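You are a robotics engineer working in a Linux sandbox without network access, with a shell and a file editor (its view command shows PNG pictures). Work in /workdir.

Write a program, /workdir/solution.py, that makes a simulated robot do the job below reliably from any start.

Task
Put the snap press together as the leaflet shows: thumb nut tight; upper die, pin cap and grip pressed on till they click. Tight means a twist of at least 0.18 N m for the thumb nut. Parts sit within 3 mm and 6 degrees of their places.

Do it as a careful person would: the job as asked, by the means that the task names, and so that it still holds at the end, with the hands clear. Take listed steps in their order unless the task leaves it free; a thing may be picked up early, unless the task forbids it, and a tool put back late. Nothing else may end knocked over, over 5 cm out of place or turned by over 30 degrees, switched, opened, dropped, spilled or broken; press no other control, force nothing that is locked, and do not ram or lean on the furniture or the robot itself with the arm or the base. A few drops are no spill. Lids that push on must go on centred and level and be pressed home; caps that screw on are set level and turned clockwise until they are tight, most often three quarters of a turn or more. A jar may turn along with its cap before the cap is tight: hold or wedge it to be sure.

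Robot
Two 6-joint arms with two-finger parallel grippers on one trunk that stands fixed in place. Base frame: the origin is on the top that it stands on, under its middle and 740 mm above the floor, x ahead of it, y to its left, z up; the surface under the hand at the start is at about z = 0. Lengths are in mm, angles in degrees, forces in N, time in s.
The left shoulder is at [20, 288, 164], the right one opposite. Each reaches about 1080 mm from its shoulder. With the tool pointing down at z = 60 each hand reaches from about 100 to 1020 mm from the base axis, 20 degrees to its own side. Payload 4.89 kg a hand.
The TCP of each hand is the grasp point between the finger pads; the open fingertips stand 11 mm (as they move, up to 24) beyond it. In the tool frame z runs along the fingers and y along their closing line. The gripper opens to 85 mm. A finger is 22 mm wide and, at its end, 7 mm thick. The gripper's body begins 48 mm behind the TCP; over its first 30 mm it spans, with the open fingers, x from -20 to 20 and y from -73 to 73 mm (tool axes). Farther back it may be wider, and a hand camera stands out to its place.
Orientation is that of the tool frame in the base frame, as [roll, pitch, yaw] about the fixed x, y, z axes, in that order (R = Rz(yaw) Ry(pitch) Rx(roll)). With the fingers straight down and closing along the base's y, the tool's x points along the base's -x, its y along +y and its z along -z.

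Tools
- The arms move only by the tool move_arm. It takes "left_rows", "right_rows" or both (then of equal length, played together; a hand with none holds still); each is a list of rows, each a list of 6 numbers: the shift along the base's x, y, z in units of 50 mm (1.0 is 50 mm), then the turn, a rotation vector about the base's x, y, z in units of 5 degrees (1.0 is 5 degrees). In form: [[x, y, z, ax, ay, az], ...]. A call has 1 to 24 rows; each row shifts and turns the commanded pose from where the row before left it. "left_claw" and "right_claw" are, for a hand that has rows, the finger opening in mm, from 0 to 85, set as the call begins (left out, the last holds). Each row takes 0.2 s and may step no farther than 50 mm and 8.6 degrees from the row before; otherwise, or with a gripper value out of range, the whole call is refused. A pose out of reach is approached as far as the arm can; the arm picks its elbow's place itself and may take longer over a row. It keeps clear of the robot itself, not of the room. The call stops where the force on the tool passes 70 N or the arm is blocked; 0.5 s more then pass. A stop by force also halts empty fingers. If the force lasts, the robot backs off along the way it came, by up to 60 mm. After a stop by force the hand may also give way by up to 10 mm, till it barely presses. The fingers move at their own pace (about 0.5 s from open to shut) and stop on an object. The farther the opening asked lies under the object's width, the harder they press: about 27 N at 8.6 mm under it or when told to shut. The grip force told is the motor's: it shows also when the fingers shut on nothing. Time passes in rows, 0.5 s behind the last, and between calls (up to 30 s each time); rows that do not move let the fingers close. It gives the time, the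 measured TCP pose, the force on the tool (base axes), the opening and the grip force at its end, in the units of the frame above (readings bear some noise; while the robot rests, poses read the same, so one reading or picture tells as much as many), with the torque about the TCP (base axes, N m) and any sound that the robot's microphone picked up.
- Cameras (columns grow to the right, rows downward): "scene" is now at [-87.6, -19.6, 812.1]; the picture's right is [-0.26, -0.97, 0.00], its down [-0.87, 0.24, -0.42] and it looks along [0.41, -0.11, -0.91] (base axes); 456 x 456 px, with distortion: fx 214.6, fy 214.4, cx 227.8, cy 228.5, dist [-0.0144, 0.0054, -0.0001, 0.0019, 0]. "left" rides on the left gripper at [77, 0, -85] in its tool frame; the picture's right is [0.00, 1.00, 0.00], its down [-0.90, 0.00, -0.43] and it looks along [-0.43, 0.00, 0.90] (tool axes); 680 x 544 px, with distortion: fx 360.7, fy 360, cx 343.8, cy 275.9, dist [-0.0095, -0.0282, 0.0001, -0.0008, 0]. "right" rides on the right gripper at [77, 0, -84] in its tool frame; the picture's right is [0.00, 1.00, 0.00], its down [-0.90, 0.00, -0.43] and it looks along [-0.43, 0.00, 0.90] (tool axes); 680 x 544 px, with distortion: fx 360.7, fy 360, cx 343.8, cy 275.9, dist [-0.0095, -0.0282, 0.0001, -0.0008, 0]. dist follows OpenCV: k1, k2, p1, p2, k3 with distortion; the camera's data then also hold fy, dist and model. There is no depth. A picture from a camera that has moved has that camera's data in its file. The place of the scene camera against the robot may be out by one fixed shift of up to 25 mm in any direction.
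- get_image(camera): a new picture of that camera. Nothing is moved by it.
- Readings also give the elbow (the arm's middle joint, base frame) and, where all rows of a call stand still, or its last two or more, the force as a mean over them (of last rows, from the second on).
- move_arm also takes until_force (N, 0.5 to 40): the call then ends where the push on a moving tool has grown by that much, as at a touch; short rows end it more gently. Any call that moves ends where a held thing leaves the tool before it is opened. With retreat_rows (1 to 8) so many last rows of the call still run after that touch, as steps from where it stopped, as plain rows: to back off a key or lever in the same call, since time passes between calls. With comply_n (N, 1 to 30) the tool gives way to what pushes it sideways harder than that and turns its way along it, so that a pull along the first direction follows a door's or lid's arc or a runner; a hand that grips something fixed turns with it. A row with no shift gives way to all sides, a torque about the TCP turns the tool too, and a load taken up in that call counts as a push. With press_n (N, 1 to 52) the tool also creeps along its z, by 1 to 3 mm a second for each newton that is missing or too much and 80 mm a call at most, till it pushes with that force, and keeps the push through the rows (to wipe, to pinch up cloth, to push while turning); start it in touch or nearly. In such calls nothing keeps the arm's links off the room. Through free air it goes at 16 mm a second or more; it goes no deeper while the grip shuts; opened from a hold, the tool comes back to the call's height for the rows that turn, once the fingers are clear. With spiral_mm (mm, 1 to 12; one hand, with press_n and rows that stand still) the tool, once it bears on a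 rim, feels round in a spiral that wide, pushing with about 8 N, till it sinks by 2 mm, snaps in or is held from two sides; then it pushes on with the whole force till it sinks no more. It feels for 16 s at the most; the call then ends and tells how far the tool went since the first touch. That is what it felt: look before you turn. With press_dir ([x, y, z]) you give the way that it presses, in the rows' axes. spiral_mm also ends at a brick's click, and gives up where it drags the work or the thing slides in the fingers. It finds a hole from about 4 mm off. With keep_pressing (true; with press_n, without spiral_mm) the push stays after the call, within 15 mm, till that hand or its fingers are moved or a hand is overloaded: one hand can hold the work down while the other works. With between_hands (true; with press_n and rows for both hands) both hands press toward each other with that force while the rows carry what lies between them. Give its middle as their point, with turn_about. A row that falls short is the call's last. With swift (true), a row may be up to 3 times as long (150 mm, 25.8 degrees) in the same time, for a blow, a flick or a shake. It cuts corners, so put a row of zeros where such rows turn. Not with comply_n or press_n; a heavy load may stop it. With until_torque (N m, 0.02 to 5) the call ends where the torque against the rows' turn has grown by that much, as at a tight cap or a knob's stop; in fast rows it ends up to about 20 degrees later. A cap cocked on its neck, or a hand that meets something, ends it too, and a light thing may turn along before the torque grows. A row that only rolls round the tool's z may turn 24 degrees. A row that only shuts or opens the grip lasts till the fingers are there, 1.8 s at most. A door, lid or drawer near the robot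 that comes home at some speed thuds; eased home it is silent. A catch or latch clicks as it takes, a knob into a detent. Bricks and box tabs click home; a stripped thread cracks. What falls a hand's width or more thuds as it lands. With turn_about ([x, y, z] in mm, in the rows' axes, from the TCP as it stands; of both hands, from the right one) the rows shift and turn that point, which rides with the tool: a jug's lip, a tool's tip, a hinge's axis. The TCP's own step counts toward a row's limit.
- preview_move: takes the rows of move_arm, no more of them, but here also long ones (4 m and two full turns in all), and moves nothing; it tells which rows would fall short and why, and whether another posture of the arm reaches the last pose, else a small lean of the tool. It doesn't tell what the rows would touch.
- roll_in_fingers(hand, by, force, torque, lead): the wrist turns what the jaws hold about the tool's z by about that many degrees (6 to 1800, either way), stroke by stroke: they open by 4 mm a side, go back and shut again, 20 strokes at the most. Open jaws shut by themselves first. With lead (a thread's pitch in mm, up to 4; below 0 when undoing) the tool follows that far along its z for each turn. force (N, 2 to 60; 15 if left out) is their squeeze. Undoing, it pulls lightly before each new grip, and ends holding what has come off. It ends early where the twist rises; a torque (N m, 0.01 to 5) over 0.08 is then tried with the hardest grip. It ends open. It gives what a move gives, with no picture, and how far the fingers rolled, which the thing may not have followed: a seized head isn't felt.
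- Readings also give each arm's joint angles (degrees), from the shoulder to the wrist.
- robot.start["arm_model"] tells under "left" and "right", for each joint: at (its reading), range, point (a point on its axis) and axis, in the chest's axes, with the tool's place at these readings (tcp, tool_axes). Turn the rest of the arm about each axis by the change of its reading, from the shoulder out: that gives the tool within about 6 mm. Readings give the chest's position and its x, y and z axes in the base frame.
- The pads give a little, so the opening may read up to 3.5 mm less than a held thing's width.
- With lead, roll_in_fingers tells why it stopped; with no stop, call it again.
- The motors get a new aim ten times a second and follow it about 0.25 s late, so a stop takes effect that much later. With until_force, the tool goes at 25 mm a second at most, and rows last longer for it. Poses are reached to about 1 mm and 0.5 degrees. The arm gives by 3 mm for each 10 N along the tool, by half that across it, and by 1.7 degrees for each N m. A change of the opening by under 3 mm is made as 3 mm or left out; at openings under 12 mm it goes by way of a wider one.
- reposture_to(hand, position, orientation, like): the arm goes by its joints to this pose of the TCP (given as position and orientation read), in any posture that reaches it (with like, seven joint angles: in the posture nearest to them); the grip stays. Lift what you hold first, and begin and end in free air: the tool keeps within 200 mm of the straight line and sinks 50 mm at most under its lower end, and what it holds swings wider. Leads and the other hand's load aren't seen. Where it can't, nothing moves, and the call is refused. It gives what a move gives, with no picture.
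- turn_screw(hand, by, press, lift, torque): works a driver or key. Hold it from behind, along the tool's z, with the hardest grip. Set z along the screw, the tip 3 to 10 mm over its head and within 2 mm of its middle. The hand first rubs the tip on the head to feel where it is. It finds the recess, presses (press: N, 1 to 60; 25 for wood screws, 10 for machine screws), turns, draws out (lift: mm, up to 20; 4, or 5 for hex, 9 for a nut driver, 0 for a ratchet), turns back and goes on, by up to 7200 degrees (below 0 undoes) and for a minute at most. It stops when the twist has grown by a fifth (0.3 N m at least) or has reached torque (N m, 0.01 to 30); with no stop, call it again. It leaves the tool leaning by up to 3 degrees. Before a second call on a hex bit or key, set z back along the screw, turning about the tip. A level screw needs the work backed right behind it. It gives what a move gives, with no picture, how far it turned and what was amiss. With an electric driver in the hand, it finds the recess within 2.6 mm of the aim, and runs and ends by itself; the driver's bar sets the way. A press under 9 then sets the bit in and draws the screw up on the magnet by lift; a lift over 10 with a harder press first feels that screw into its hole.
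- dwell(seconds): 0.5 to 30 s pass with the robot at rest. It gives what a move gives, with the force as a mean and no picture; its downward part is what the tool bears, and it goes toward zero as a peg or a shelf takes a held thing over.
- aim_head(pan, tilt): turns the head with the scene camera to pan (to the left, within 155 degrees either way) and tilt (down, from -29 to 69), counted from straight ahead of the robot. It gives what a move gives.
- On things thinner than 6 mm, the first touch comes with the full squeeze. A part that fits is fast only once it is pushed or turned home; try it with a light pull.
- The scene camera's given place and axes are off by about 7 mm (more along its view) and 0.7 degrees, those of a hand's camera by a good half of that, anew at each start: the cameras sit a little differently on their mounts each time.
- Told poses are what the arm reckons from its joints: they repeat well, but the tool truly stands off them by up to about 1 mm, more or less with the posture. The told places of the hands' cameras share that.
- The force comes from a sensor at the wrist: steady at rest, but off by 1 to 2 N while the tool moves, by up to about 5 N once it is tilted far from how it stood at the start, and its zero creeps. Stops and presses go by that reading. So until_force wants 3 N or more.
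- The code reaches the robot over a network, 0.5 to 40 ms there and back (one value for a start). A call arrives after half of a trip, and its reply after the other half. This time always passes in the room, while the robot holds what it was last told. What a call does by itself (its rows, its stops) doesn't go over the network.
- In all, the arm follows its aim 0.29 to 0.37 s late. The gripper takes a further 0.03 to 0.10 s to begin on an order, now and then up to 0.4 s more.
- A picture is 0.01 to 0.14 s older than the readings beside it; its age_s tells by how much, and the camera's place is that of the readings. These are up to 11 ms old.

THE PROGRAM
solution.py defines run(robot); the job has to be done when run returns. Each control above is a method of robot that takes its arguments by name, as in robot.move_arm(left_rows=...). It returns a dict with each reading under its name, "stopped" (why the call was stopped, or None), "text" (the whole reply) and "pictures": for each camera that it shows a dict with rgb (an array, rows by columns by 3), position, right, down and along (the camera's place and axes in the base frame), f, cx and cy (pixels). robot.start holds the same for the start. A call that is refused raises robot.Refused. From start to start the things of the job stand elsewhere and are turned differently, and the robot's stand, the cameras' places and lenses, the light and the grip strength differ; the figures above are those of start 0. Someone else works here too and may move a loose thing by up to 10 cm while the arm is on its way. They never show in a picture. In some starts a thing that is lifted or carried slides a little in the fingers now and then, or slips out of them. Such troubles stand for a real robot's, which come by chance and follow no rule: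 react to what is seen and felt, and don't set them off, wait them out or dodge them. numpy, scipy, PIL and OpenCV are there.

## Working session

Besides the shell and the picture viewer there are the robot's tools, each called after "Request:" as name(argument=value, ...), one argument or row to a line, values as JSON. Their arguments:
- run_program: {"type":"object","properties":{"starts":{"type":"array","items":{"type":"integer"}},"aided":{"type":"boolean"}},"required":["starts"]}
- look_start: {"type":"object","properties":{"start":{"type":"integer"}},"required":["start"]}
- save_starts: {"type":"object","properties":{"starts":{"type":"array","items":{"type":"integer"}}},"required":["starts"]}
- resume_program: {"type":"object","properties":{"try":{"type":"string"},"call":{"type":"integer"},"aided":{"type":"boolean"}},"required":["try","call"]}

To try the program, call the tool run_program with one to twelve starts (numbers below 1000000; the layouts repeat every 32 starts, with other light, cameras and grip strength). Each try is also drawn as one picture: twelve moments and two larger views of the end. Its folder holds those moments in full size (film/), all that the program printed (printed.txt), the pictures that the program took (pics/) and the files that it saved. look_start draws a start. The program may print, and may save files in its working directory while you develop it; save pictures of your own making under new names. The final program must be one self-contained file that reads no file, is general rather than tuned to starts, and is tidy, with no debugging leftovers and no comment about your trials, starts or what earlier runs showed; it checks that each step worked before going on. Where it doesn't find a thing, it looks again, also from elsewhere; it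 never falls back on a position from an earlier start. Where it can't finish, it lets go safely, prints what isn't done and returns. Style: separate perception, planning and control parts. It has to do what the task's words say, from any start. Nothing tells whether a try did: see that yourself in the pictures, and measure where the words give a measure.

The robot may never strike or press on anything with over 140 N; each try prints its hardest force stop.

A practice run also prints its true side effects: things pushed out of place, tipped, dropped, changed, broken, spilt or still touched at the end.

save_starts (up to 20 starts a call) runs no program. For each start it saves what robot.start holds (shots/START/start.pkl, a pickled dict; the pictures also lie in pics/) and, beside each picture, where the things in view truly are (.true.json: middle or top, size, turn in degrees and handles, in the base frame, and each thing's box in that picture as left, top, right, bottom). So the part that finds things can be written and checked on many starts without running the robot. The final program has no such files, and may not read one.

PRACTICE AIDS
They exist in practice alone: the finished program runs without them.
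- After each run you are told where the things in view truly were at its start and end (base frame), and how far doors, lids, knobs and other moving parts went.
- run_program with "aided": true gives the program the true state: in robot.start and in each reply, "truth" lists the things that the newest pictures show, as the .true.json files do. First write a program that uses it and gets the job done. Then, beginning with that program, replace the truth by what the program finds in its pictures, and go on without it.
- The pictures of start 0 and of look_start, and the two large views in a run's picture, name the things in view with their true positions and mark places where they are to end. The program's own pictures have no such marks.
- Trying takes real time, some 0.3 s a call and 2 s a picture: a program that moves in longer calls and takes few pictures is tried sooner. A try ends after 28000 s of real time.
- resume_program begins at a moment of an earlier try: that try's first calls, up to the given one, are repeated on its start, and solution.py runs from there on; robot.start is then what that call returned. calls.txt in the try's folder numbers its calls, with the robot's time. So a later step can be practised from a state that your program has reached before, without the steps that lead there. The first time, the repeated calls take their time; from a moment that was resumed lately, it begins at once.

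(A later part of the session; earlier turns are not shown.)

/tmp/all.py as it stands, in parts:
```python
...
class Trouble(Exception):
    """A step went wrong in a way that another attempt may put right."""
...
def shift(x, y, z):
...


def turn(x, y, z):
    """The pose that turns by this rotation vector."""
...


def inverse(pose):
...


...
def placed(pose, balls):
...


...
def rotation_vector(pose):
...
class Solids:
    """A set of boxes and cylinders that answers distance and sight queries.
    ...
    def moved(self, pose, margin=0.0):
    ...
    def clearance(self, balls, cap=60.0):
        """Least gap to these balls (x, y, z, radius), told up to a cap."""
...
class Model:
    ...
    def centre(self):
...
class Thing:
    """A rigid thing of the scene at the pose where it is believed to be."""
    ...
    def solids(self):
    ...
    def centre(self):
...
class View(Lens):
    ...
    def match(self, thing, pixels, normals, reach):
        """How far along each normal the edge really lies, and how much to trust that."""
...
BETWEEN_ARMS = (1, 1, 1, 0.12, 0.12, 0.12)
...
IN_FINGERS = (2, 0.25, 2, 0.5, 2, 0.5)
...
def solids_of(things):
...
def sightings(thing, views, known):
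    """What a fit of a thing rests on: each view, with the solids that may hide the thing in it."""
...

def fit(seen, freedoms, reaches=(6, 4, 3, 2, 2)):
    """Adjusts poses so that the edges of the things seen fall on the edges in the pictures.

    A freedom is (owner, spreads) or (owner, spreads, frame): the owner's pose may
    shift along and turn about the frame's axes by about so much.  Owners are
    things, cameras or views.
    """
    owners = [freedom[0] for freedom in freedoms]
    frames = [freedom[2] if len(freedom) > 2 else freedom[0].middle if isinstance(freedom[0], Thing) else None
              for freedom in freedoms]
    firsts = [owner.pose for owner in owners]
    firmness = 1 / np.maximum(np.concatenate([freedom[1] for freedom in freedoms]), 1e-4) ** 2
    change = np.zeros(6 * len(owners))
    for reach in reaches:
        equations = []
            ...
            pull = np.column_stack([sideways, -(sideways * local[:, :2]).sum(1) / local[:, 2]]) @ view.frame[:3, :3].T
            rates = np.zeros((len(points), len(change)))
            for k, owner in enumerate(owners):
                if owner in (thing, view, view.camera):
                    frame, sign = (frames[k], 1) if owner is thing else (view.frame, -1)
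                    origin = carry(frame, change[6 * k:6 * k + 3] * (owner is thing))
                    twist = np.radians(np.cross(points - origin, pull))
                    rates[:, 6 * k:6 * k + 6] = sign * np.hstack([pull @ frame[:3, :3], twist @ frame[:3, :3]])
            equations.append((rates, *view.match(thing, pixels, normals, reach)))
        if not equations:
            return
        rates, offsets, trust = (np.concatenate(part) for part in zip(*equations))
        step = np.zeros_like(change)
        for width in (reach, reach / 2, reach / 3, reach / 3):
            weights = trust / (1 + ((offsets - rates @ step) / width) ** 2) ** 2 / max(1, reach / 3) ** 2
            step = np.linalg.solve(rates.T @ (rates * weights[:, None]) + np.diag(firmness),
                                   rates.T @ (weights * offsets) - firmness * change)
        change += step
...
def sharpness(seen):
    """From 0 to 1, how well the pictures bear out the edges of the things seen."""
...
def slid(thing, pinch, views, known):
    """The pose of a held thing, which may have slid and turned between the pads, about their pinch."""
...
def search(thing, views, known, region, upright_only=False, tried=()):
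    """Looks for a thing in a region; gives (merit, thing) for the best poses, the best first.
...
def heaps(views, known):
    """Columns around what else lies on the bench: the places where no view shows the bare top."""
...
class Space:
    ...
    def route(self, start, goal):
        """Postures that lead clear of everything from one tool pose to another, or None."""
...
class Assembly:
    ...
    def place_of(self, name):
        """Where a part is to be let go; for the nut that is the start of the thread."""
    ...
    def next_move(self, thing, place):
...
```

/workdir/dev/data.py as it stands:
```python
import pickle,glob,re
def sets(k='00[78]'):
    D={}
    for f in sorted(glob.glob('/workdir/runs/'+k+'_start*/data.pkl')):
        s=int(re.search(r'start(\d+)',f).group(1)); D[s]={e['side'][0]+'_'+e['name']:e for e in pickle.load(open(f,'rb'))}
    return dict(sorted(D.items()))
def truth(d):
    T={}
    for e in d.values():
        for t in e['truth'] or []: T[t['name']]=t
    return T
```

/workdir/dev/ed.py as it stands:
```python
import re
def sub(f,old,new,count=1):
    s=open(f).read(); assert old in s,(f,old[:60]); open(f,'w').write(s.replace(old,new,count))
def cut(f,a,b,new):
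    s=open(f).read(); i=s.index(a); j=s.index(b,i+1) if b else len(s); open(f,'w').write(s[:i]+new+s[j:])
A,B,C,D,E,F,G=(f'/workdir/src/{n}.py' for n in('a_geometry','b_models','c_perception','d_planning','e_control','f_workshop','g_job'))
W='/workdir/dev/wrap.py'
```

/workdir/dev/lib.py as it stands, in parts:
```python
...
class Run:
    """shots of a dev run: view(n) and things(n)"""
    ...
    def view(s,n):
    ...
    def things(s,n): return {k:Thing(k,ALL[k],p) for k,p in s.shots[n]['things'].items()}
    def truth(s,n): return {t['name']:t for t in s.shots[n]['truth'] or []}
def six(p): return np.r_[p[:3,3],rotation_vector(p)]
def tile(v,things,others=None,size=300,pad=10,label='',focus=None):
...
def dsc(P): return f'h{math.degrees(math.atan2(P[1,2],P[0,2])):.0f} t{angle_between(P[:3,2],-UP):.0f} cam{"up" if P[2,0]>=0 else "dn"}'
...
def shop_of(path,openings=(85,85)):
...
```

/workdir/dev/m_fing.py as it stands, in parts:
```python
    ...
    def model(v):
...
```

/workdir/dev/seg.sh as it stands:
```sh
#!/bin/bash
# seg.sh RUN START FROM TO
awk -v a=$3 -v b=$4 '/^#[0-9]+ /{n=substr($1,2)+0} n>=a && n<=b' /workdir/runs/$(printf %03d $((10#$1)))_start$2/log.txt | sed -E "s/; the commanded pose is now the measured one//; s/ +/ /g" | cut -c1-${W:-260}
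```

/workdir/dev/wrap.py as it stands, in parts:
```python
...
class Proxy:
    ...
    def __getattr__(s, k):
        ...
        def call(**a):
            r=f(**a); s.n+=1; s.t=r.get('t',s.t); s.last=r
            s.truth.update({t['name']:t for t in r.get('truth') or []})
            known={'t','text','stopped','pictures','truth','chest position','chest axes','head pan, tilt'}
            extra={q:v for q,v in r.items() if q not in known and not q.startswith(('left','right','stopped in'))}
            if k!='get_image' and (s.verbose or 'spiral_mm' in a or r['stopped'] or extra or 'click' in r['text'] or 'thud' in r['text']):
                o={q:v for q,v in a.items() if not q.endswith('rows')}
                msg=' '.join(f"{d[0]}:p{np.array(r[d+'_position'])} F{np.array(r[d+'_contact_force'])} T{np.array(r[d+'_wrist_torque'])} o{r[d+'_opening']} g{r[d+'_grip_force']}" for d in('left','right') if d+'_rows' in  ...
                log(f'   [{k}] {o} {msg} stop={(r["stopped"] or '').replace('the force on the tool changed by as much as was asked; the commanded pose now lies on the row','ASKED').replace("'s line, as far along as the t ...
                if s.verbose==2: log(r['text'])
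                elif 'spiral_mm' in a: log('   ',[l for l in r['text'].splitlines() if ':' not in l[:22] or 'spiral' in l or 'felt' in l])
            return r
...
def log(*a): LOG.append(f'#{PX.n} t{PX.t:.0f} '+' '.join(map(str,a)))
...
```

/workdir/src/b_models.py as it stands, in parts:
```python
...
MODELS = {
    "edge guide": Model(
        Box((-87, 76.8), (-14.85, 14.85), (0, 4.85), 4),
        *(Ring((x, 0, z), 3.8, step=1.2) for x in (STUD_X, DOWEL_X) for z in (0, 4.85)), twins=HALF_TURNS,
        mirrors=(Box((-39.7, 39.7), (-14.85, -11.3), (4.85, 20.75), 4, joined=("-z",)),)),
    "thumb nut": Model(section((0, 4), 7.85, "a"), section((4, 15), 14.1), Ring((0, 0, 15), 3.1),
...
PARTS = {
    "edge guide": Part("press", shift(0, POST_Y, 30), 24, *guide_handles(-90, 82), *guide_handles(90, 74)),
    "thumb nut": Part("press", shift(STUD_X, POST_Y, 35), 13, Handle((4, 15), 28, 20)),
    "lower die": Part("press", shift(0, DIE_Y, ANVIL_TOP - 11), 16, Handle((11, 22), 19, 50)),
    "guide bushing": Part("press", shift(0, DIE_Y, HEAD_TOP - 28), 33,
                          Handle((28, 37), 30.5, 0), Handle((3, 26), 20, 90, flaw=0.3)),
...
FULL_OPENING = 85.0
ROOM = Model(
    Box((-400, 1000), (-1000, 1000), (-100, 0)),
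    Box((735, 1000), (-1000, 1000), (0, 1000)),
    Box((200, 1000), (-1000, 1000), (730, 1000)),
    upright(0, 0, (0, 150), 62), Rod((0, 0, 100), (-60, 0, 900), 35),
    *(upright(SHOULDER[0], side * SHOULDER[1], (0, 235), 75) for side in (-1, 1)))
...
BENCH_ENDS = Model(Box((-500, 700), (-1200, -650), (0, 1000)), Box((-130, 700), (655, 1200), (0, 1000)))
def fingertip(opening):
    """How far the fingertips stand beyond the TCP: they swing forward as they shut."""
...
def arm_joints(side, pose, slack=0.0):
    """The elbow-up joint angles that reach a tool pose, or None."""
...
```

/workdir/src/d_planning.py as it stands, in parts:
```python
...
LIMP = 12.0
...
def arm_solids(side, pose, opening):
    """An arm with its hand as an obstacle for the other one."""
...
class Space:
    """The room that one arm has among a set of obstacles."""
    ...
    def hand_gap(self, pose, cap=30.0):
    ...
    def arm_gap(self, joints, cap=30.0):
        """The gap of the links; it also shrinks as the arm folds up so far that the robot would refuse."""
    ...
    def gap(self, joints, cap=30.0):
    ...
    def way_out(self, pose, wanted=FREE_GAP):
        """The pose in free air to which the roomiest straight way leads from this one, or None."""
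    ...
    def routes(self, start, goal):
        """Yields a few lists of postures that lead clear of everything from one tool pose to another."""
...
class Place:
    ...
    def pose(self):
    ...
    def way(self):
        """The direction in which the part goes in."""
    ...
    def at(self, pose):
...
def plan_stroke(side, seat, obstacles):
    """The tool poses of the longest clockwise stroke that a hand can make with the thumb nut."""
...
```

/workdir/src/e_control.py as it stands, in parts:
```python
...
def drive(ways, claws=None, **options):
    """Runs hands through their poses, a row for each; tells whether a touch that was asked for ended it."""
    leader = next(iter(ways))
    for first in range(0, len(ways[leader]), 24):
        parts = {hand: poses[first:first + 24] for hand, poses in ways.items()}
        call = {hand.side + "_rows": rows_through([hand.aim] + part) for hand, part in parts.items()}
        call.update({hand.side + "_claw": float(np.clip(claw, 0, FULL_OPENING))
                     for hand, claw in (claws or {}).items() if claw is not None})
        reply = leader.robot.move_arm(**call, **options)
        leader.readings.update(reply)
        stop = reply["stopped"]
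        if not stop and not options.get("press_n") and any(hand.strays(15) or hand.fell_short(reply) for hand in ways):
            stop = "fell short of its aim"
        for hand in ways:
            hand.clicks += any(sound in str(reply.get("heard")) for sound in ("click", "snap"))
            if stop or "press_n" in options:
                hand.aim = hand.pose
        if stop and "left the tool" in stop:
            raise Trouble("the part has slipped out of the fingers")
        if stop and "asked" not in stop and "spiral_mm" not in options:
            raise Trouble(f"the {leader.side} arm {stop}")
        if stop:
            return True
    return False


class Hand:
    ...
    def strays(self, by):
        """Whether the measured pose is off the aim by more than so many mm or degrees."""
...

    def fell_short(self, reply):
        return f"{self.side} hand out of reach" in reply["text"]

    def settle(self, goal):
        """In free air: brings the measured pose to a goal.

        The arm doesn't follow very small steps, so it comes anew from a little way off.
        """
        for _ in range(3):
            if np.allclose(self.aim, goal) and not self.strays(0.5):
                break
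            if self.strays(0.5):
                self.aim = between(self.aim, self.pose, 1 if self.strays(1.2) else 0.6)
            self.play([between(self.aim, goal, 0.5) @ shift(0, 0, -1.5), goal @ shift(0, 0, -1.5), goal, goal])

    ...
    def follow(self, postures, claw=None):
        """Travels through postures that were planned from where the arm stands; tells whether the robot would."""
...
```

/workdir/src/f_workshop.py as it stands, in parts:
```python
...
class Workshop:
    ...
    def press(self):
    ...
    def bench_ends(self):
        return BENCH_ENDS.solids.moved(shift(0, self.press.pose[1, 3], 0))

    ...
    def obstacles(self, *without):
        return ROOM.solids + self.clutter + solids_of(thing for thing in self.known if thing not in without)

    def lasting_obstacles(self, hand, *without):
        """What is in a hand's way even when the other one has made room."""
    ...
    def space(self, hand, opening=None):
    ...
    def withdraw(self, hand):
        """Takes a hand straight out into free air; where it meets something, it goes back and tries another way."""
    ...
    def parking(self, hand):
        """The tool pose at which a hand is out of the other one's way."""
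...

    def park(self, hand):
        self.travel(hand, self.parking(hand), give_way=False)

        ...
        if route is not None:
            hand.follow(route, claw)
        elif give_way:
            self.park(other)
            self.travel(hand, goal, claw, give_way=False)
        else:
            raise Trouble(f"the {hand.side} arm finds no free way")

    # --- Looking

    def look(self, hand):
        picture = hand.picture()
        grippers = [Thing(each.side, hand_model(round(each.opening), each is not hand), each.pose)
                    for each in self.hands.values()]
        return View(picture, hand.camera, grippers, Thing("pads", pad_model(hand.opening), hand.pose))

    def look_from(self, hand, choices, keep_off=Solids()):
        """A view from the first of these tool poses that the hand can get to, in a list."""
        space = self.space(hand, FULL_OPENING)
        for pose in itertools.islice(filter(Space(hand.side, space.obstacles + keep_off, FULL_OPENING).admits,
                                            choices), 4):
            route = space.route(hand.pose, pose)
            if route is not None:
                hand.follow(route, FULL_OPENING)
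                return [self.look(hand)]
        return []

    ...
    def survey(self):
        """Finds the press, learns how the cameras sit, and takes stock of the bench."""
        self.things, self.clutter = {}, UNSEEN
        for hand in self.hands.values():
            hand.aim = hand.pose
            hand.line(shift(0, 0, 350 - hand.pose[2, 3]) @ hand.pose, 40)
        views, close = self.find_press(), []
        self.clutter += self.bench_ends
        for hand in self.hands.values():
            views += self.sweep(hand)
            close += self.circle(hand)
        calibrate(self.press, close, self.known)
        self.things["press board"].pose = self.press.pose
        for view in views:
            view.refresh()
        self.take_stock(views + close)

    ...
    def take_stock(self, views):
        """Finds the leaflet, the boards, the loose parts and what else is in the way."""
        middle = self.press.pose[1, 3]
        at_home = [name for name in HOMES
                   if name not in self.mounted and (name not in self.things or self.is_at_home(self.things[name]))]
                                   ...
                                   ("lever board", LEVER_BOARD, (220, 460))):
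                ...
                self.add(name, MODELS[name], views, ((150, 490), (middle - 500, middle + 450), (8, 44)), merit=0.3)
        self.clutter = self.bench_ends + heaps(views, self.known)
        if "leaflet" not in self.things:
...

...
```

```bash
cd /workdir; cat > /tmp/e2.py <<'EOF'
exec(open('/workdir/dev/ed.py').read())
cut(E,'''        stop = reply["stopped"]
''','''        if stop and "left the tool" in stop:''','''        stop = reply["stopped"]
        for hand, part in parts.items():
            hand.aim = part[-1]
            hand.clicks += any(sound in str(reply.get("heard")) for sound in ("click", "snap"))
            short = f"{hand.side} hand out of reach" in reply["text"]
            if short and not stop and hand.strays(3):
                stop = "fell short of its aim"
            if short or stop or "press_n" in options:
                hand.aim = hand.pose
''')
cut(E,"    def fell_short(self, reply):","    def settle(","")
# workshop
sub(F,"        return ROOM.solids + self.clutter + solids_of(thing for thing in self.known if thing not in without)",
 "        things = solids_of(thing for thing in self.known if thing not in without)\n        return ROOM.solids + self.bench_ends + self.clutter + things")
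sub(F,"        return BENCH_ENDS.solids.moved(shift(0, self.press.pose[1, 3], 0))",
 '        return BENCH_ENDS.solids.moved(shift(0, self.press.pose[1, 3], 0)) if "press" in self.things else Solids()')
sub(F,"        self.clutter += self.bench_ends\n","")
sub(F,"self.clutter = self.bench_ends + heaps(views, self.known)","self.clutter = heaps(views, self.known)")
cut(F,"    def park(self, hand):","    # --- Looking",'''    def goes(self, hand, goal, claw=None):
        """Takes a hand to a pose, or to the free air straight before it; tells whether there was a way."""
        other, opening = self.other(hand), hand.opening if claw is None else claw
        beside = Space(hand.side, arm_solids(other.side, other.pose, other.opening), opening)
        end, joints = self.space(hand, opening).way_out(goal), arm_joints(hand.side, goal, LIMP)
        if end is None or joints is None or beside.gap(joints) < 4:
            return False
        self.withdraw(hand)
        return any(hand.follow(route, claw) for route in self.space(hand, max(hand.opening, opening)).routes(hand.pose, end))

    def park(self, hand):
        """Takes a hand out of the way; if the other one bars it, that one goes first."""
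        if not self.goes(hand, self.parking(hand)):
            self.goes(self.other(hand), self.parking(self.other(hand)))
            self.travel(hand, self.parking(hand), give_way=False)

    def travel(self, hand, goal, claw=None, give_way=True):
        """Takes a hand to a pose, or to the free air straight before it; the other hand may have to give way."""
        if self.goes(hand, goal, claw):
            return
        if not give_way:
            raise Trouble(f"the {hand.side} arm finds no free way")
        self.park(self.other(hand))
        self.travel(hand, goal, claw, give_way=False)

''')
sub(F,'''            route = space.route(hand.pose, pose)
            if route is not None:
                hand.follow(route, FULL_OPENING)
                return [self.look(hand)]
''','''            if any(hand.follow(route, FULL_OPENING) for route in space.routes(hand.pose, pose)):
                return [self.look(hand)]
''')
sub(W,"extra={q:v for q,v in r.items() if q not in known and not q.startswith(('left','right','stopped in'))}",
 "extra={q:v for q,v in r.items() if q not in known and (not q.startswith(('left','right','stopped in')) or 'reach' in q)}\n            if k=='preview_move':\n                if 'short' in r['text']: log('   PREVIEW',r['text'][:200])\n                return r")
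sub(W,"r=f(**a); s.n+=1; s.t=r.get('t',s.t); s.last=r","r=f(**a); s.n+=1; s.t=r.get('t',s.t); s.last=r")
EOF
python3 /tmp/e2.py; head -3 runs/042_start64/calls.txt; tail -3 runs/041_start64/calls.txt; grep -n "withdraw(hand)" src/f_workshop.py
cat > /tmp/t61.py <<'EOF'
exec(open('/workdir/dev/lib.py').read())
def go(shop,h,goal,op):
    t=time.time(); end=shop.space(h,op).way_out(goal)
    if end is None: print('  no end'); return
    start=shop.space(h).way_out(h.pose); sp=shop.space(h,max(op,h.opening))
    print('  gaps',sp.gap(arm_joints(h.side,start,LIMP)),sp.gap(arm_joints(h.side,end,4)))
    for r in sp.routes(start,end): print('  route',len(r),round(np.abs(np.diff(r,axis=0)).max(1).sum()),f'{time.time()-t:.1f}s')
    print(f'  {time.time()-t:.1f}s')
for st,name,op in (('040_start64/state190','thumb nut',(85,85)),('040_start64/state466','lower die',(85,36)),('040_start76/state47','edge guide',(85,85))):
    job,shop=shop_of(f'/workdir/runs/{st}.pkl',op); th=shop.things[name]
    try: side,h,g,goal=job.next_move(th,job.place_of(name))
    except Trouble as e: print(st,e); continue
    print(st,side,dsc(th.pose@g),arm_joints(side,th.pose@g)); go(shop,shop.hands[side],th.pose@g,h.width+11)
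job,shop=shop_of('/workdir/runs/040_start70/state130.pkl',(36,85))
for h in shop.hands.values(): print('park',h.side); go(shop,h,shop.parking(h),h.opening)
job,shop=shop_of('/workdir/runs/040_start87/state685.pkl',(85,22))
for h in shop.hands.values(): print('park',h.side); go(shop,h,shop.parking(h),h.opening)
job,shop=shop_of('/workdir/runs/040_start70/state146.pkl',(85,85))
nut=shop.things['thumb nut']; seat=shop.press.pose@PARTS['thumb nut'].seat
for h in shop.hands.values():
    P=plan_stroke(h.side,seat,shop.lasting_obstacles(h,nut)); print(h.side,len(P),dsc(P[0]),arm_joints(h.side,P[0])); go(shop,h,P[0],36)
EOF
OMP_NUM_THREADS=1 python3 /tmp/t61.py
```

```text
1 0.1 s preview_move
2 0.1 s preview_move
3 0.1 s preview_move
532 1143.6 s preview_move
533 1144.4 s move_arm
534 1147.1 s move_arm
106:        self.withdraw(hand)
143:        self.withdraw(hand)
150:        self.withdraw(hand)
040_start64/state190 right h90 t0 camup [  26.55   -5.76  145.26  139.5    90.   -153.45]
  no end
040_start64/state466 left h161 t50 camup [25.99 38.42 83.89 72.51 84.8   4.38]
  gaps 30.0 2.8634045379605766
  0.0s
040_start76/state47 right h-40 t43 camdn [ 48.86   7.86 152.72 161.68 132.66 155.05]
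  gaps 21.40396849913934 24.280673474316945
  route 3 256 0.9s
  0.9s
park left
  gaps 14.310386093126766 19.999999999999886
  route 4 148 3.2s
  3.2s
park right
  gaps 9.039135175046752 19.529770341516368
  route 2 49 0.1s
  route 2 49 0.2s
  route 3 56 0.3s
  route 2 49 0.4s
  0.4s
park left
  gaps 30.0 19.999999999999886
  route 2 33 0.1s
  route 2 33 0.2s
  route 3 41 0.2s
  route 2 33 0.2s
  0.2s
park right
  gaps 26.80810617960585 20.0
  route 4 148 1.9s
  1.9s
left 16 h42 t25 camdn [ 62.02  17.28 117.37 128.28 114.21 105.23]
  gaps 20.0 25.195805622071585
  route 4 140 0.7s
  0.7s
right 20 h63 t35 camdn [ 37.8    9.68 153.21 195.26  75.96 -20.95]
  gaps 25.71254407021168 12.427596628556913
  route 6 231 2.0s
  2.0s
```

```bash
cd /workdir; cat > /tmp/t62.py <<'EOF'
exec(open('/workdir/dev/lib.py').read())
for st,name,op in (('040_start64/state190','thumb nut',(85,85)),('040_start64/state466','lower die',(85,36))):
    job,shop=shop_of(f'/workdir/runs/{st}.pkl',op); th=shop.things[name]
    side,h,g,goal=job.next_move(th,job.place_of(name)); hand=shop.hands[side]; P=th.pose@g
    print(st,th.centre,side,six(P),dsc(P),goal.host.name,'shunned',len(job.shunned.rows)); sp=shop.space(hand,h.width+11)
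    print(' hand gap',sp.hand_gap(P),'arm',sp.arm_gap(arm_joints(side,P)))
    e=sp.way_out(P)
    if e is not None:
        print(' end',six(e),sp.hand_gap(e),sp.arm_gap(arm_joints(side,e)), 'full open',shop.space(hand,85).hand_gap(e))
    else:
        for w in ((0,0,1),(-1,0,0),(0,1,0),(0,-1,0)):
            print(w,[(round(sp.hand_gap(Q),1),round(sp.arm_gap(arm_joints(side,Q,10)),1)) for Q in (shift(*np.array(w)*d)@P for d in range(0,120,10))])
        for t in shop.known: print(t.name,t.solids.clearance(placed(P,sp.balls)))
EOF
OMP_NUM_THREADS=1 python3 /tmp/t62.py; grep -n "thumb nut" runs/040_start64/log.txt | sed -n 1,30p | cut -c1-200
```

```text
040_start64/state190 [ 279.13 -160.72   24.87] right [ 279.13 -160.72   46.76 -180.      0.     -0.  ] h90 t0 camup press shunned 0
 hand gap 1.4294474210432444 arm 16.762153153804775
(0, 0, 1) [(np.float64(1.4), np.float64(16.8)), (np.float64(1.4), np.float64(19.5)), (np.float64(1.7), np.float64(23.5)), (np.float64(4.0), np.float64(28.6)), (np.float64(13.8), np.float64(30.0)), (np.float64(16.9), np.float64(30.0)), (np.float64(16.9), np.float64(30.0)), (np.float64(16.9), np.float64(30.0)), (np.float64(17.2), np.float64(30.0)), (np.float64(17.6), np.float64(30.0)), (np.float64(18.0), np.float64(30.0)), (np.float64(18.8), np.float64(30.0))]
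(-1, 0, 0) [(np.float64(1.4), np.float64(16.8)), (np.float64(-0.3), np.float64(22.7)), (np.float64(-6.4), np.float64(29.6)), (np.float64(-6.4), np.float64(30.0)), (np.float64(-6.4), np.float64(30.0)), (np.float64(-6.4), np.float64(30.0)), (np.float64(1.2), np.float64(30.0)), (np.float64(9.8), np.float64(30.0)), (np.float64(17.7), np.float64(30.0)), (np.float64(24.4), np.float64(30.0)), (np.float64(24.4), np.float64(30.0)), (np.float64(24.4), np.float64(30.0))]
(0, 1, 0) [(np.float64(1.4), np.float64(16.8)), (np.float64(-3.1), np.float64(8.9)), (np.float64(-3.9), np.float64(1.9)), (np.float64(-3.9), np.float64(-4.0)), (np.float64(-6.6), np.float64(-8.2)), (np.float64(-11.5), np.float64(-10.1)), (np.float64(-18.7), np.float64(-10.2)), (np.float64(-20.8), np.float64(-10.1)), (np.float64(-16.4), np.float64(-10.1)), (np.float64(-10.2), np.float64(-9.9)), (np.float64(-6.1), np.float64(-7.6)), (np.float64(-0.1), np.float64(-3.2))]
(0, -1, 0) [(np.float64(1.4), np.float64(16.8)), (np.float64(-3.1), np.float64(25.1)), (np.float64(-3.9), np.float64(30.0)), (np.float64(-3.9), np.float64(30.0)), (np.float64(-3.9), np.float64(30.0)), (np.float64(2.9), np.float64(30.0)), (np.float64(6.8), np.float64(30.0)), (np.float64(6.8), np.float64(30.0)), (np.float64(6.8), np.float64(30.0)), (np.float64(6.8), np.float64(30.0)), (np.float64(7.3), np.float64(30.0)), (np.float64(10.4), np.float64(26.3))]
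press 1.6546283974710052
press board 6.843361037279363
leaflet 60.0
small board 60.0
lever board 60.0
lower die 60.0
ram 60.0
upper die 60.0
pivot pin 60.0
press lever 60.0
lever grip 60.0
guide bushing 60.0
pin cap 60.0
return spring 60.0
edge guide 1.4294474210432444
thumb nut 5.741724933184903
040_start64/state466 [406.22  75.92  30.78] left [ 419.41   71.29   55.51  -21.74 -128.53  -10.14] h161 t50 camup press shunned 0
 hand gap 2.440059415466699 arm 30.0
 end [ 444.73   62.47   78.    -21.74 -128.53  -10.14] 23.401737542843996 30.0 full open 2.8634045379605197
9:#41 t58   search 0.62 thumb nut c[216.56 119.21  11.32] ax[ 0.  0. -1.] err[ 0.56 -0.79  3.32] tilt 0 10s
43:#125 t292   search 0.78 thumb nut c[216.58 119.05   6.96] ax[-0. -0.  1.] err[ 0.58 -0.95 -1.04] tilt 0 2s
45:#128 t303   follow 0.63 d[-0.22 -0.23  0.39] thumb nut c[216.36 118.82   7.35] ax[-0.  0.  1.] err[ 0.36 -1.18 -0.65] tilt 0
46:#134 t310   follow 0.52 d[-0.14 -0.11  0.22] thumb nut c[216.22 118.71   7.57] ax[-0.  0.  1.] err[ 0.22 -1.29 -0.43] tilt 0
47:#138 t316   picked thumb nut opening 27.5 cpu 0s
48:#138 t316 == state picked thumb nut
51:#152 t343   gauge 0.47 h-21 t10 camup views 3 d[-1.61  0.22  2.6 ] r[-0.02 -0.77  0.02] slack [0. 0. 0.] [0.48 0.86 0.3 ] [0.38 0.28 0.8 ] thumb nut c[ 257.13 -115.3    59.02] ax[ 0.02 -0.    1.  ]
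54:#175 t379   inspect [0.3, 0.49, 0.12, 0.16, 0.22, 0.14] off [ 2.68 -1.58 -3.13] thumb nut c[ 261.03 -118.23   45.59] ax[ 0.01 -0.02  1.  ] err[-17.97  40.77  19.59] tilt 0
55:#175 t379 TROUBLE thumb nut : the thumb nut doesn't sit at its place @ ['step', 'mount', '_in', 'inspect'] l:[ 272.2 -118.4  130. ] h-0 t15 camdn o85.3 F[ 0.2  0.3 -0.9] r:[ 348.6 -169.2  139.6] h1
58:#188 t395   search 0.71 thumb nut c[ 279.13 -160.72   24.87] ax[-0. -0.  1.] err[ 0.13 -1.72 -1.13] tilt 0 2s
60:#190 t411 TROUBLE thumb nut : the right arm finds no free way @ ['step', 'mount', 'fetch', 'pick', 'travel', 'travel'] l:[499.4 308.9 400.4] h-45 t0 camdn o85.3 F[ 0.9 -0.4 -0.6] r:[ 352.2 -172.3  
63:#203 t438   search 0.74 thumb nut c[ 276.67 -161.24   26.17] ax[-0. -0.  1.] err[-2.33 -2.24  0.17] tilt 0 3s
66:#203 t438 TROUBLE thumb nut : there is no way to take the thumb nut @ ['step', 'mount', 'fetch', 'next_move', 'next_move'] l:[280.4 -60.4 298.4] h-45 t20 camdn o85.3 F[ 0.8  0.1 -0.2] r:[ 344.9 -19
74:#239 t521   search 0.68 thumb nut c[ 278.7  -159.97   25.94] ax[-0. -0.  1.] err[-0.3  -0.97 -0.06] tilt 0 5s
79:#259 t584   search 0.64 thumb nut c[ 277.79 -161.6    26.69] ax[ 0. -0.  1.] err[-1.21 -2.6   0.69] tilt 0 1s
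82:#259 t584 TROUBLE thumb nut : there is no way to take the thumb nut @ ['step', 'mount', 'fetch', 'next_move', 'next_move'] l:[ 259.8 -110.7  299. ] h0 t20 camdn o85.3 F[ 0.3  0.2 -0.9] r:[ 268.7 -2
85:#273 t636   search 0.68 thumb nut c[ 277.59 -161.8    27.04] ax[-0. -0.  1.] err[-1.41 -2.8   1.04] tilt 0 1s
88:#273 t636 TROUBLE thumb nut : there is no way to take the thumb nut @ ['step', 'mount', 'fetch', 'next_move', 'next_move'] l:[ 259.2 -110.1  298.8] h-0 t20 camdn o85.3 F[ 0.2  0.4 -0.2] r:[ 266.8 -
91:#286 t690   search 0.72 thumb nut c[ 277.4  -161.53   27.18] ax[-0. -0.  1.] err[-1.6  -2.53  1.18] tilt 0 2s
93:#291 t711   follow 0.65 d[-0.51 -0.16 -1.01] thumb nut c[ 276.89 -161.69   26.17] ax[ 0. -0.  1.] err[-2.11 -2.69  0.17] tilt 0
94:#296 t717   follow 0.54 d[-0.07 -0.    0.07] thumb nut c[ 276.82 -161.69   26.24] ax[ 0. -0.  1.] err[-2.18 -2.69  0.24] tilt 0
95:#299 t721   picked thumb nut opening 27.9 cpu 0s
96:#299 t721 == state picked thumb nut
99:#311 t740   gauge 0.40 h-30 t11 camdn views 3 d[-1.51 -0.07  1.37] r[ 0.06 -1.72 -0.  ] slack [0. 0. 0.] [-0.65 -0.19  1.45] [-1.94 -0.68  0.29] thumb nut c[ 261.7  -117.04   60.59] ax[-0.03  0.02 
106:#321 t757   inspect [0.71, 0.62] off [-0.2  -0.19  0.04] thumb nut c[ 258.53 -117.09   48.04] ax[-0.  0.  1.] err[-1.47 -2.09  0.04] tilt 0
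111:#459 t1014   inspect [0.55, 0.59] off [-0.6  -0.75 -0.28] thumb nut c[ 258.13 -117.66   42.22] ax[-0. -0.  1.] err[-0.87 -0.66  0.22] tilt 0
112:#459 t1014 DONE thumb nut
113:#459 t1014 == state thumb nut done
```

```bash
cd /workdir; W=200 dev/seg.sh 40 76 215 292 | head -60; grep -h "stroke" runs/040_start{68,82,85,94,95,87}/log.txt | cut -c1-150
```

```text
#215 t500 [move_arm] {'until_torque': 0.24} l:p[253.7 44.3 63.7] F[-1.8 -0.7 2.6] T[ 0.16 0.05 -0.03] o27.2 g22.3 stop=stopped in row 19 (left hand): the torque grew by the amount asked 
#218 t505 stroke 0.24 reached 126.00000001679925 aside [-0.1 -0.07 0. ] nut -90.0 [259.0, 35.0, 42.0]
#221 t509 [move_arm] {'until_torque': 0.24} l:p[252.8 27.2 63.4] F[ 0.8 -1.4 -0.7] T[ 0.01 -0.05 -0.07] o27.2 g21.9 stop=stopped in row 4 (left hand): the torque grew by the amount asked 
#224 t511 stroke 0.24 reached 14.000000001866583 aside [ 0.08 -0.16 0. ] nut -90.0 [259.0, 35.0, 42.0]
#230 t528 stroke 0.42 reached inf aside [ 0.07 -0.29 -0. ] nut -91.0 [259.0, 34.0, 42.0]
#232 t530 [move_arm] {'until_torque': 0.24} l:p[253.1 27.6 63.8] F[-0.3 -0.7 -0.8] T[-0.09 -0.08 -0.08] o26.8 g22.0 stop=stopped in row 3 (left hand): the torque grew by the amount asked 
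#235 t532 stroke 0.24 reached 14.000000001866583 aside [ 0.03 -0.07 0. ] nut -92.0 [259.0, 34.0, 42.0]
#241 t548 stroke 0.42 reached inf aside [ 0.29 -0.2 0. ] nut -93.0 [259.0, 34.0, 42.0]
#243 t551 [move_arm] {'until_torque': 0.24} l:p[253. 27.8 63.3] F[ 0.3 -1.5 -0.9] T[-0.03 -0.2 -0.12] o26.8 g21.5 stop=stopped in row 4 (left hand): the torque grew by the amount asked 
#246 t553 stroke 0.24 reached 14.000000001866583 aside [ 0.08 -0.12 0. ] nut -93.0 [259.0, 34.0, 42.0]
#252 t568 stroke 0.42 reached inf aside [ 0.27 -0.27 0. ] nut -94.0 [259.0, 34.0, 42.0]
#259 t585 [move_arm] {'until_torque': 0.24} l:p[253. 27.9 63.7] F[ 0.8 -1.1 -0.9] T[ 0. -0.04 -0.2 ] o26.8 g21.7 stop=stopped in row 3 (left hand): the torque grew by the amount asked 
#262 t587 stroke 0.24 reached 14.000000001866583 aside [ 0.12 -0.13 -0. ] nut -95.0 [259.0, 34.0, 42.0]
#268 t603 stroke 0.42 reached inf aside [-0.16 0.07 0. ] nut -96.0 [259.0, 34.0, 42.0]
#270 t606 [move_arm] {'until_torque': 0.24} l:p[251.9 27.1 63.8] F[-0.1 1.3 -0.6] T[-0.07 -0.16 -0.32] o26.8 g22.0 stop=stopped in row 3 (left hand): the torque grew by the amount asked 
#273 t608 stroke 0.24 reached 14.000000001866583 aside [-0.14 0.11 0. ] nut -96.0 [259.0, 34.0, 42.0]
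#279 t623 stroke 0.42 reached inf aside [-0.07 0.15 0. ] nut -97.0 [259.0, 34.0, 42.0]
#281 t626 [move_arm] {'until_torque': 0.24} l:p[250.8 26.3 63.7] F[-0.1 0.9 -0.8] T[ 0.09 -0.1 -0.28] o26.8 g21.9 stop=stopped in row 3 (left hand): the torque grew by the amount asked 
#284 t628 stroke 0.24 reached 14.000000001866583 aside [-0.1 0.09 0. ] nut -97.0 [259.0, 34.0, 42.0]
#290 t643 stroke 0.42 reached inf aside [-0.04 0.03 0. ] nut -98.0 [259.0, 34.0, 42.0]
#290 t643 TROUBLE thumb nut : the thumb nut doesn't get tight @ ['step', 'tighten'] l:[255.1 25.2 63.8] h63 t35 camdn o36.0 F[-0.3 -0.2 -1. ] r:[ 500. -401.1 400.5] h26 t0 camdn o85.1 F[ 0.1 -0.4 -0.2
#290 t643 == state trouble
#207 t448   stroke 0.24 reached 56.00000000746675 aside [-0.08  0.08  0.  ] nut -34.0 [259.0, 35.0, 42.0]
#213 t453   stroke 0.24 reached 0.0 aside [-0.1   0.07 -0.  ] nut -30.0 [259.0, 35.0, 42.0]
#219 t463   stroke 0.42 reached 17.500000037505007 aside [-0.25  0.07  0.  ] nut -34.0 [259.0, 35.0, 42.0]
#130 t282   stroke 0.24 reached 91.00000001213483 aside [-0.08 -0.02  0.  ] nut -77.0 [260.0, 35.0, 48.0]
#136 t292   stroke 0.24 reached 84.0000000112014 aside [-0.05  0.04  0.  ] nut -163.0 [260.0, 35.0, 48.0]
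#142 t302   stroke 0.24 reached 84.0000000112014 aside [-0.08 -0.02  0.  ] nut 113.0 [260.0, 35.0, 48.0]
#148 t311   stroke 0.24 reached 77.00000001026794 aside [-0.04 -0.02  0.  ] nut 34.0 [260.0, 35.0, 48.0]
#154 t322   stroke 0.24 reached 105.00000001400173 aside [-0.13  0.06  0.  ] nut -68.0 [260.0, 34.0, 47.0]
#160 t332   stroke 0.24 reached 91.00000001213483 aside [0.18 0.01 0.  ] nut -161.0 [260.0, 34.0, 47.0]
#166 t342   stroke 0.24 reached 91.00000001213483 aside [ 0.14 -0.02  0.  ] nut 106.0 [259.0, 34.0, 47.0]
#172 t353   stroke 0.24 reached 105.00000001400173 aside [-0.06 -0.01  0.  ] nut -2.0 [259.0, 34.0, 46.0]
#178 t363   stroke 0.24 reached 91.00000001213483 aside [-0.05  0.05  0.  ] nut -95.0 [259.0, 34.0, 46.0]
#184 t374   stroke 0.24 reached 112.00000001493518 aside [-0.08  0.02  0.  ] nut 152.0 [259.0, 34.0, 46.0]
#190 t384   stroke 0.24 reached 91.00000001213483 aside [-0.15  0.14  0.  ] nut 60.0 [259.0, 34.0, 46.0]
#196 t395   stroke 0.24 reached 105.00000001400173 aside [-0.04  0.05  0.  ] nut -48.0 [259.0, 34.0, 45.0]
#202 t406   stroke 0.24 reached 98.00000001306829 aside [-0.04 -0.04  0.  ] nut -149.0 [259.0, 34.0, 45.0]
#208 t416   stroke 0.24 reached 91.00000001213483 aside [0.03 0.05 0.  ] nut 118.0 [259.0, 34.0, 45.0]
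#214 t427   stroke 0.24 reached 112.00000001493518 aside [0.01 0.13 0.  ] nut 7.0 [259.0, 34.0, 44.0]
#220 t438   stroke 0.24 reached 84.0000000112014 aside [-0.02  0.13  0.  ] nut -74.0 [259.0, 34.0, 44.0]
#226 t449   stroke 0.24 reached 98.00000001306829 aside [ 0.11 -0.01 -0.  ] nut -174.0 [259.0, 34.0, 44.0]
#232 t460   stroke 0.24 reached 105.00000001400173 aside [ 0.02 -0.03  0.  ] nut 81.0 [259.0, 34.0, 44.0]
#238 t470   stroke 0.24 reached 98.00000001306829 aside [-0.04  0.04  0.  ] nut -18.0 [259.0, 34.0, 43.0]
#244 t481   stroke 0.24 reached 98.00000001306829 aside [-0.12 -0.04  0.  ] nut -118.0 [259.0, 34.0, 43.0]
#250 t491   stroke 0.24 reached 98.00000001306829 aside [ 0.14 -0.07 -0.  ] nut 142.0 [259.0, 34.0, 43.0]
#256 t502   stroke 0.24 reached 98.00000001306829 aside [0.07 0.05 0.  ] nut 47.0 [259.0, 34.0, 43.0]
#262 t510   stroke 0.24 reached 63.00000000840104 aside [0.07 0.02 0.  ] nut -6.0 [259.0, 34.0, 42.0]
#268 t515   stroke 0.24 reached 0.0 aside [ 0.05 -0.1   0.  ] nut -8.0 [259.0, 34.0, 42.0]
#274 t530   stroke 0.42 reached 36.75000007876927 aside [0.01 0.   0.  ] nut -16.0 [259.0, 34.0, 42.0]
#243 t470   stroke 0.24 reached 70.00000000933343 aside [-0.12  0.02  0.  ] nut 2.0 [259.0, -116.0, 42.0]
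#249 t474   stroke 0.24 reached 0.0 aside [-0.03  0.05  0.  ] nut 2.0 [259.0, -116.0, 42.0]
#255 t489   stroke 0.42 reached inf aside [-0.08 -0.07  0.  ] nut 0.0 [258.0, -116.0, 42.0]
#260 t493   stroke 0.24 reached 0.0 aside [0.05 0.18 0.  ] nut 0.0 [258.0, -116.0, 42.0]
#266 t498   stroke 0.42 reached 0.0 aside [-0.2   0.13  0.  ] nut 0.0 [258.0, -117.0, 42.0]
#205 t453   stroke 0.24 reached 77.00000001026564 aside [ 0.04 -0.04  0.  ] nut -156.0 [259.0, 34.0, 42.0]
#211 t458   stroke 0.24 reached 7.000000000933239 aside [ 0.29 -0.19  0.  ] nut -161.0 [259.0, 35.0, 42.0]
#217 t473   stroke 0.42 reached inf aside [-0.07  0.03  0.  ] nut -163.0 [259.0, 35.0, 42.0]
#222 t478   stroke 0.24 reached 14.000000001866479 aside [-0.11  0.03  0.  ] nut -163.0 [259.0, 35.0, 42.0]
#228 t486   stroke 0.42 reached 12.250000026253506 aside [-0.17  0.07  0.  ] nut -163.0 [259.0, 35.0, 42.0]
#203 t443   stroke 0.24 reached 70.00000000933449 aside [-0.07 -0.02  0.  ] nut 174.0 [259.0, 35.0, 42.0]
#209 t448   stroke 0.24 reached 0.0 aside [-0.06  0.14  0.  ] nut 169.0 [259.0, 35.0, 42.0]
#215 t453   stroke 0.42 reached 3.500000007501418 aside [-0.23  0.13  0.  ] nut 169.0 [259.0, 35.0, 42.0]
#217 t465   stroke 0.24 reached 42.00000000560038 aside [-0.07  0.08  0.  ] nut 154.0 [259.0, 35.0, 42.0]
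#223 t470   stroke 0.24 reached 0.0 aside [ 0.2  -0.07  0.  ] nut 154.0 [259.0, 35.0, 42.0]
#229 t475   stroke 0.42 reached 1.7500000037511259 aside [ 0.04 -0.06  0.  ] nut 154.0 [259.0, 35.0, 42.0]
```

```bash
cd /workdir; cat > /tmp/s1.py <<'EOF'
import glob,re,collections
D=collections.defaultdict(list)
for f in sorted(glob.glob('/workdir/runs/0[34][09]_*/log.txt')):
    cur=None; seq=[]
    for l in open(f):
        m=re.search(r'gauge [\d.]+ .*?\] ([a-z ]+) c\[',l)
        if m: cur=m[1]; seq=[]; D[cur].append((f.split('/')[-2][1:3]+'/'+f.split('start')[1].split('/')[0],seq))
        if cur:
            m=re.search(r'slide left ([-\d.]+)',l)
            if m: seq.append(m[1])
            if 'spiral_mm' in l: seq.append('S')
            if 'TROUBLE' in l: seq.append('X'); cur=None
            if 'inspect' in l: seq.append('i'); 
            if 'DONE' in l: cur=None
for k,v in D.items(): print(k,' | '.join(a+': '+' '.join(s) for a,s in v),'\n')
EOF
python3 /tmp/s1.py
```

```text
edge guide 39/71: -0.31 i | 40/64: 10.23 S 0.55 i | 40/67: 10.25 S 0.14 i | 40/68: -0.11 i | 40/70: 0.64 i | 40/76: -0.01 i | 40/82: -0.00 i | 40/85: -0.59 i | 40/87: 0.86 i | 40/92: X | 40/94: 0.12 i | 40/95: -0.28 i 

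thumb nut 39/71: 1.91 S X | 40/64: 2.16 i X i | 40/64: 5.21 S 0.02 i i | 40/67: 0.13 i i | 40/68: 0.54 i i | 40/70: -0.10 i X | 40/76: 0.71 i X | 40/82: 3.76 S -0.53 i i | 40/85: 0.37 i i | 40/87: 0.50 i i | 40/94: 0.28 i i | 40/95: 0.46 i i 

lower die 39/71: -0.14 i | 40/64: -0.17 i | 40/67: X | 40/68: 0.38 i | 40/76: -0.33 i | 40/82: -1.26 i | 40/85: -0.07 i | 40/87: -0.30 i | 40/94: -0.16 i | 40/95: 0.24 i 

guide bushing 39/71: 0.12 i | 40/68: 0.01 i | 40/76: 0.01 i | 40/82: -0.20 i | 40/85: 0.02 i | 40/87: 0.41 i | 40/94: 0.33 i | 40/95: 0.33 i 

return spring 39/71: 0.07 i | 40/68: -0.22 i | 40/76: 0.31 i | 40/82: 0.06 i | 40/85: 0.57 i | 40/87: 0.39 i | 40/94: 0.12 i | 40/95: 0.13 i 

ram 39/71: 78.93 S 72.82 S 47.13 S -2.14 i | 40/68: 0.29 i | 40/76: 0.49 i | 40/82: 0.35 i | 40/85: 0.39 i | 40/87: 0.82 i | 40/94: 0.47 i | 40/95: -0.09 i 

upper die 39/71: 0.11 i | 40/68: -0.03 i | 40/76: 0.60 i | 40/82: -0.09 i | 40/85: 0.89 i | 40/87: 0.13 i | 40/94: -0.33 i | 40/95: 0.26 i 

press lever 39/71: -0.19 i | 40/68: -0.11 i | 40/76:  | 40/76: -0.52 i | 40/82: 25.24 24.95 24.77 24.87 24.47 X | 40/82: -0.70 i | 40/85: -0.65 i | 40/87:  | 40/87: 24.61 24.51 24.60 24.52 24.22 X | 40/87: 24.34 24.38 24.35 24.25 24.08 X | 40/94: -0.59 i | 40/95: -0.62 i 

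pivot pin 39/71: 0.01 i | 40/68: 0.28 i | 40/76: 31.89 S -0.28 i | 40/82: 0.35 i | 40/85: -0.10 i | 40/94: -0.18 i | 40/95: 0.34 i 

pin cap 39/71: 0.23 i | 40/68: 0.18 i | 40/76: -0.50 i | 40/82: 0.03 i | 40/85: 0.41 i | 40/94: 0.06 i | 40/95: 0.17 i 

lever grip 39/71: 1.48 i | 40/68: -0.08 i X i | 40/76: 51.22 S 48.41 S 27.61 S -0.31 i | 40/82: 48.54 S X | 40/82: 0.07 i | 40/85: 0.21 i | 40/94: 0.24 i | 40/95: -0.32 i 
```

```bash
cd /workdir; cat > /tmp/e3.py <<'EOF'
exec(open('/workdir/dev/ed.py').read())
sub(C,'''def fit(seen, freedoms, reaches=(6, 4, 3, 2, 2)):''','''def fit(seen, freedoms, reaches=(6, 4, 3, 2, 2), focus=None):''')
sub(C,'''    things, cameras or views.
''','''    things, cameras or views.  If a focus is given, the edges near that point count most.
''')
sub(C,'''            equations.append((rates, *view.match(thing, pixels, normals, reach)))
''','''            offsets, trust = view.match(thing, pixels, normals, reach)
            if focus is not None:
                trust = trust * 2 / (1 + ((points - focus) ** 2).sum(1) / 45 ** 2)
            equations.append((rates, offsets, trust))
''')
EOF
python3 /tmp/e3.py
cat > /tmp/t63.py <<'EOF'
exec(open('/workdir/dev/lib.py').read())
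def regauge(run,name,show=False):
    R=Run(run); L=open(R.dir+'/log.txt').read().splitlines(); T=[]
    for l in L:
        m=re.match(r'#(\d+) t\d+   gauge ([\d.]+) .* views (\d) .*\] '+name+' c\\[',l)
        if not m: continue
        n=int(m[1]); ns=[k for k in sorted(R.shots) if k<=n][-int(m[3]):]
        out=[]
        for mode in (0,1):
            V=[R.view(k) for k in ns]; TH=R.things(ns[-1]); known=list(TH.values()); press=TH['press']; thing=TH[name]; host=TH[PARTS[name].host]
            hp,op=R.shots[ns[-1]]['hands'][R.shots[ns[0]]['side']]
            p0=press.pose; pr=press.at(shift(*press.pose[:2, 3], 0) @ turn(0, 0, rotation_vector(press.pose)[2]))
            fit(sightings(pr,V,known),[(pr,(3,3,.7,.1,.1,1.5))]+[(v,BETWEEN_ARMS) for v in V[1:]],(10,6,4,3,2))
            mv=pr.pose@inverse(p0)
            for t in known:
                if t is not thing and (t is press or t.centre[2]>35 and np.linalg.norm((t.centre-press.centre)[:2])<110): t.pose=mv@t.pose
            pinch=hp@shift(0,0,fingertip(op)-8); thing.pose=slid(thing,pinch,V,known)
            seen=sightings(press,V,known)+sightings(thing,V,known); fr=[(thing,IN_FINGERS,pinch)]+[(v,BETWEEN_ARMS) for v in V[1:]]
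            if host is not press: seen+=sightings(host,V,known); fr.append((host,(.7,.7,.7,1,1,0 if host.model.is_round else 1)))
            focus=(host.pose@shift(*PARTS[name].seat[:3,2]*PARTS[name].lead)@PARTS[name].seat)[:3,3]
            if mode: fit(seen,fr+[(press,(1,1,.5,.05,.05,.5))],(6,4,3,2,2),focus)
            else: fit(seen,fr,(6,4,3,2,2))
            rel=inverse(host.pose@PARTS[name].seat)@thing.pose
            tr=R.truth(ns[-1]); 
            out.append(f'{six(rel)[:3]} {six(rel)[3:] if not thing.model.is_round else rel[:2,2]*57.3} s{sharpness(sightings(thing,V,known)):.2f}/{sharpness(sightings(press,V,known)):.2f}')
            if show: T+=[tile(v,[thing,press],label=f'{v.n} m{mode}',focus=Thing('f',MODELS['guide bushing'],shift(*focus-(0,0,22))),pad=25,size=400) for v in V]
        nxt=[x for x in L if 'slide left' in x and int(x[1:].split()[0])>n][:1]
        print(run,n,' || '.join(out),nxt and nxt[0].split('left')[1][:7],flush=True)
    return T
if __name__=='__main__':
    for s in sys.argv[2:]: regauge('040_start'+s,sys.argv[1])
EOF
OMP_NUM_THREADS=1 python3 /tmp/t63.py "press lever" 68 76 82 85 87 94 95
```

```text
040_start68 492 [-0.25  0.75 31.1 ] [-0.11  0.34 -0.12] s0.65/0.64 || [-0.21  0.55 31.02] [-0.12  0.19 -0.12] s0.65/0.64  -0.11 
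040_start76 628 [-0.32 -0.56 24.28] [2.67 1.2  0.51] s0.43/0.59 || [-0.04 -0.54 24.47] [2.73 1.15 0.42] s0.42/0.59  -0.52 
040_start76 639 [ 0.24 -0.01 26.67] [-2.63  0.3  -0.24] s0.53/0.55 || [ 0.18 -0.01 26.65] [-2.75  0.45 -0.08] s0.53/0.57  -0.52 
040_start82 569 [ 0.79 -0.41 30.37] [-0.14  0.08  0.16] s0.64/0.61 || [ 0.92 -0.44 30.34] [-0.2  -0.08  0.1 ] s0.64/0.61  25.24 
040_start82 608 [ 0.28 -0.67 31.65] [0.84 0.28 0.31] s0.65/0.61 || [ 0.45 -0.7  31.65] [0.77 0.27 0.25] s0.65/0.63  -0.70 
040_start85 583 [-0.33  0.74 31.17] [-0.27  0.54 -0.24] s0.56/0.64 || [-0.22  0.78 31.22] [-0.3   0.54 -0.26] s0.56/0.64  -0.65 
040_start87 603 [-0.84 -1.02 27.26] [2.03 0.71 0.27] s0.61/0.61 || [-0.62 -0.99 27.4 ] [1.98 0.66 0.37] s0.61/0.62  24.61 
040_start87 614 [-1.7  -0.38 30.92] [-0.03 -0.33 -0.04] s0.48/0.58 || [ 0.2   0.02 31.51] [-0.06 -0.24 -0.17] s0.59/0.62  24.61 
040_start87 646 [-1.5   0.98 31.05] [0.26 0.15 0.19] s0.46/0.56 || [-0.19  1.18 31.4 ] [0.15 0.19 0.21] s0.51/0.57  24.34 
040_start94 499 [-0.24  0.18 31.01] [-0.01  0.61  0.19] s0.63/0.62 || [-0.1   0.15 31.04] [-0.03  0.59  0.14] s0.65/0.62  -0.59 
040_start95 524 [-0.05  0.89 31.69] [-0.03 -0.12  0.22] s0.64/0.62 || [ 0.05  0.5  31.58] [-0.08 -0.23  0.17] s0.65/0.63  -0.62 
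```

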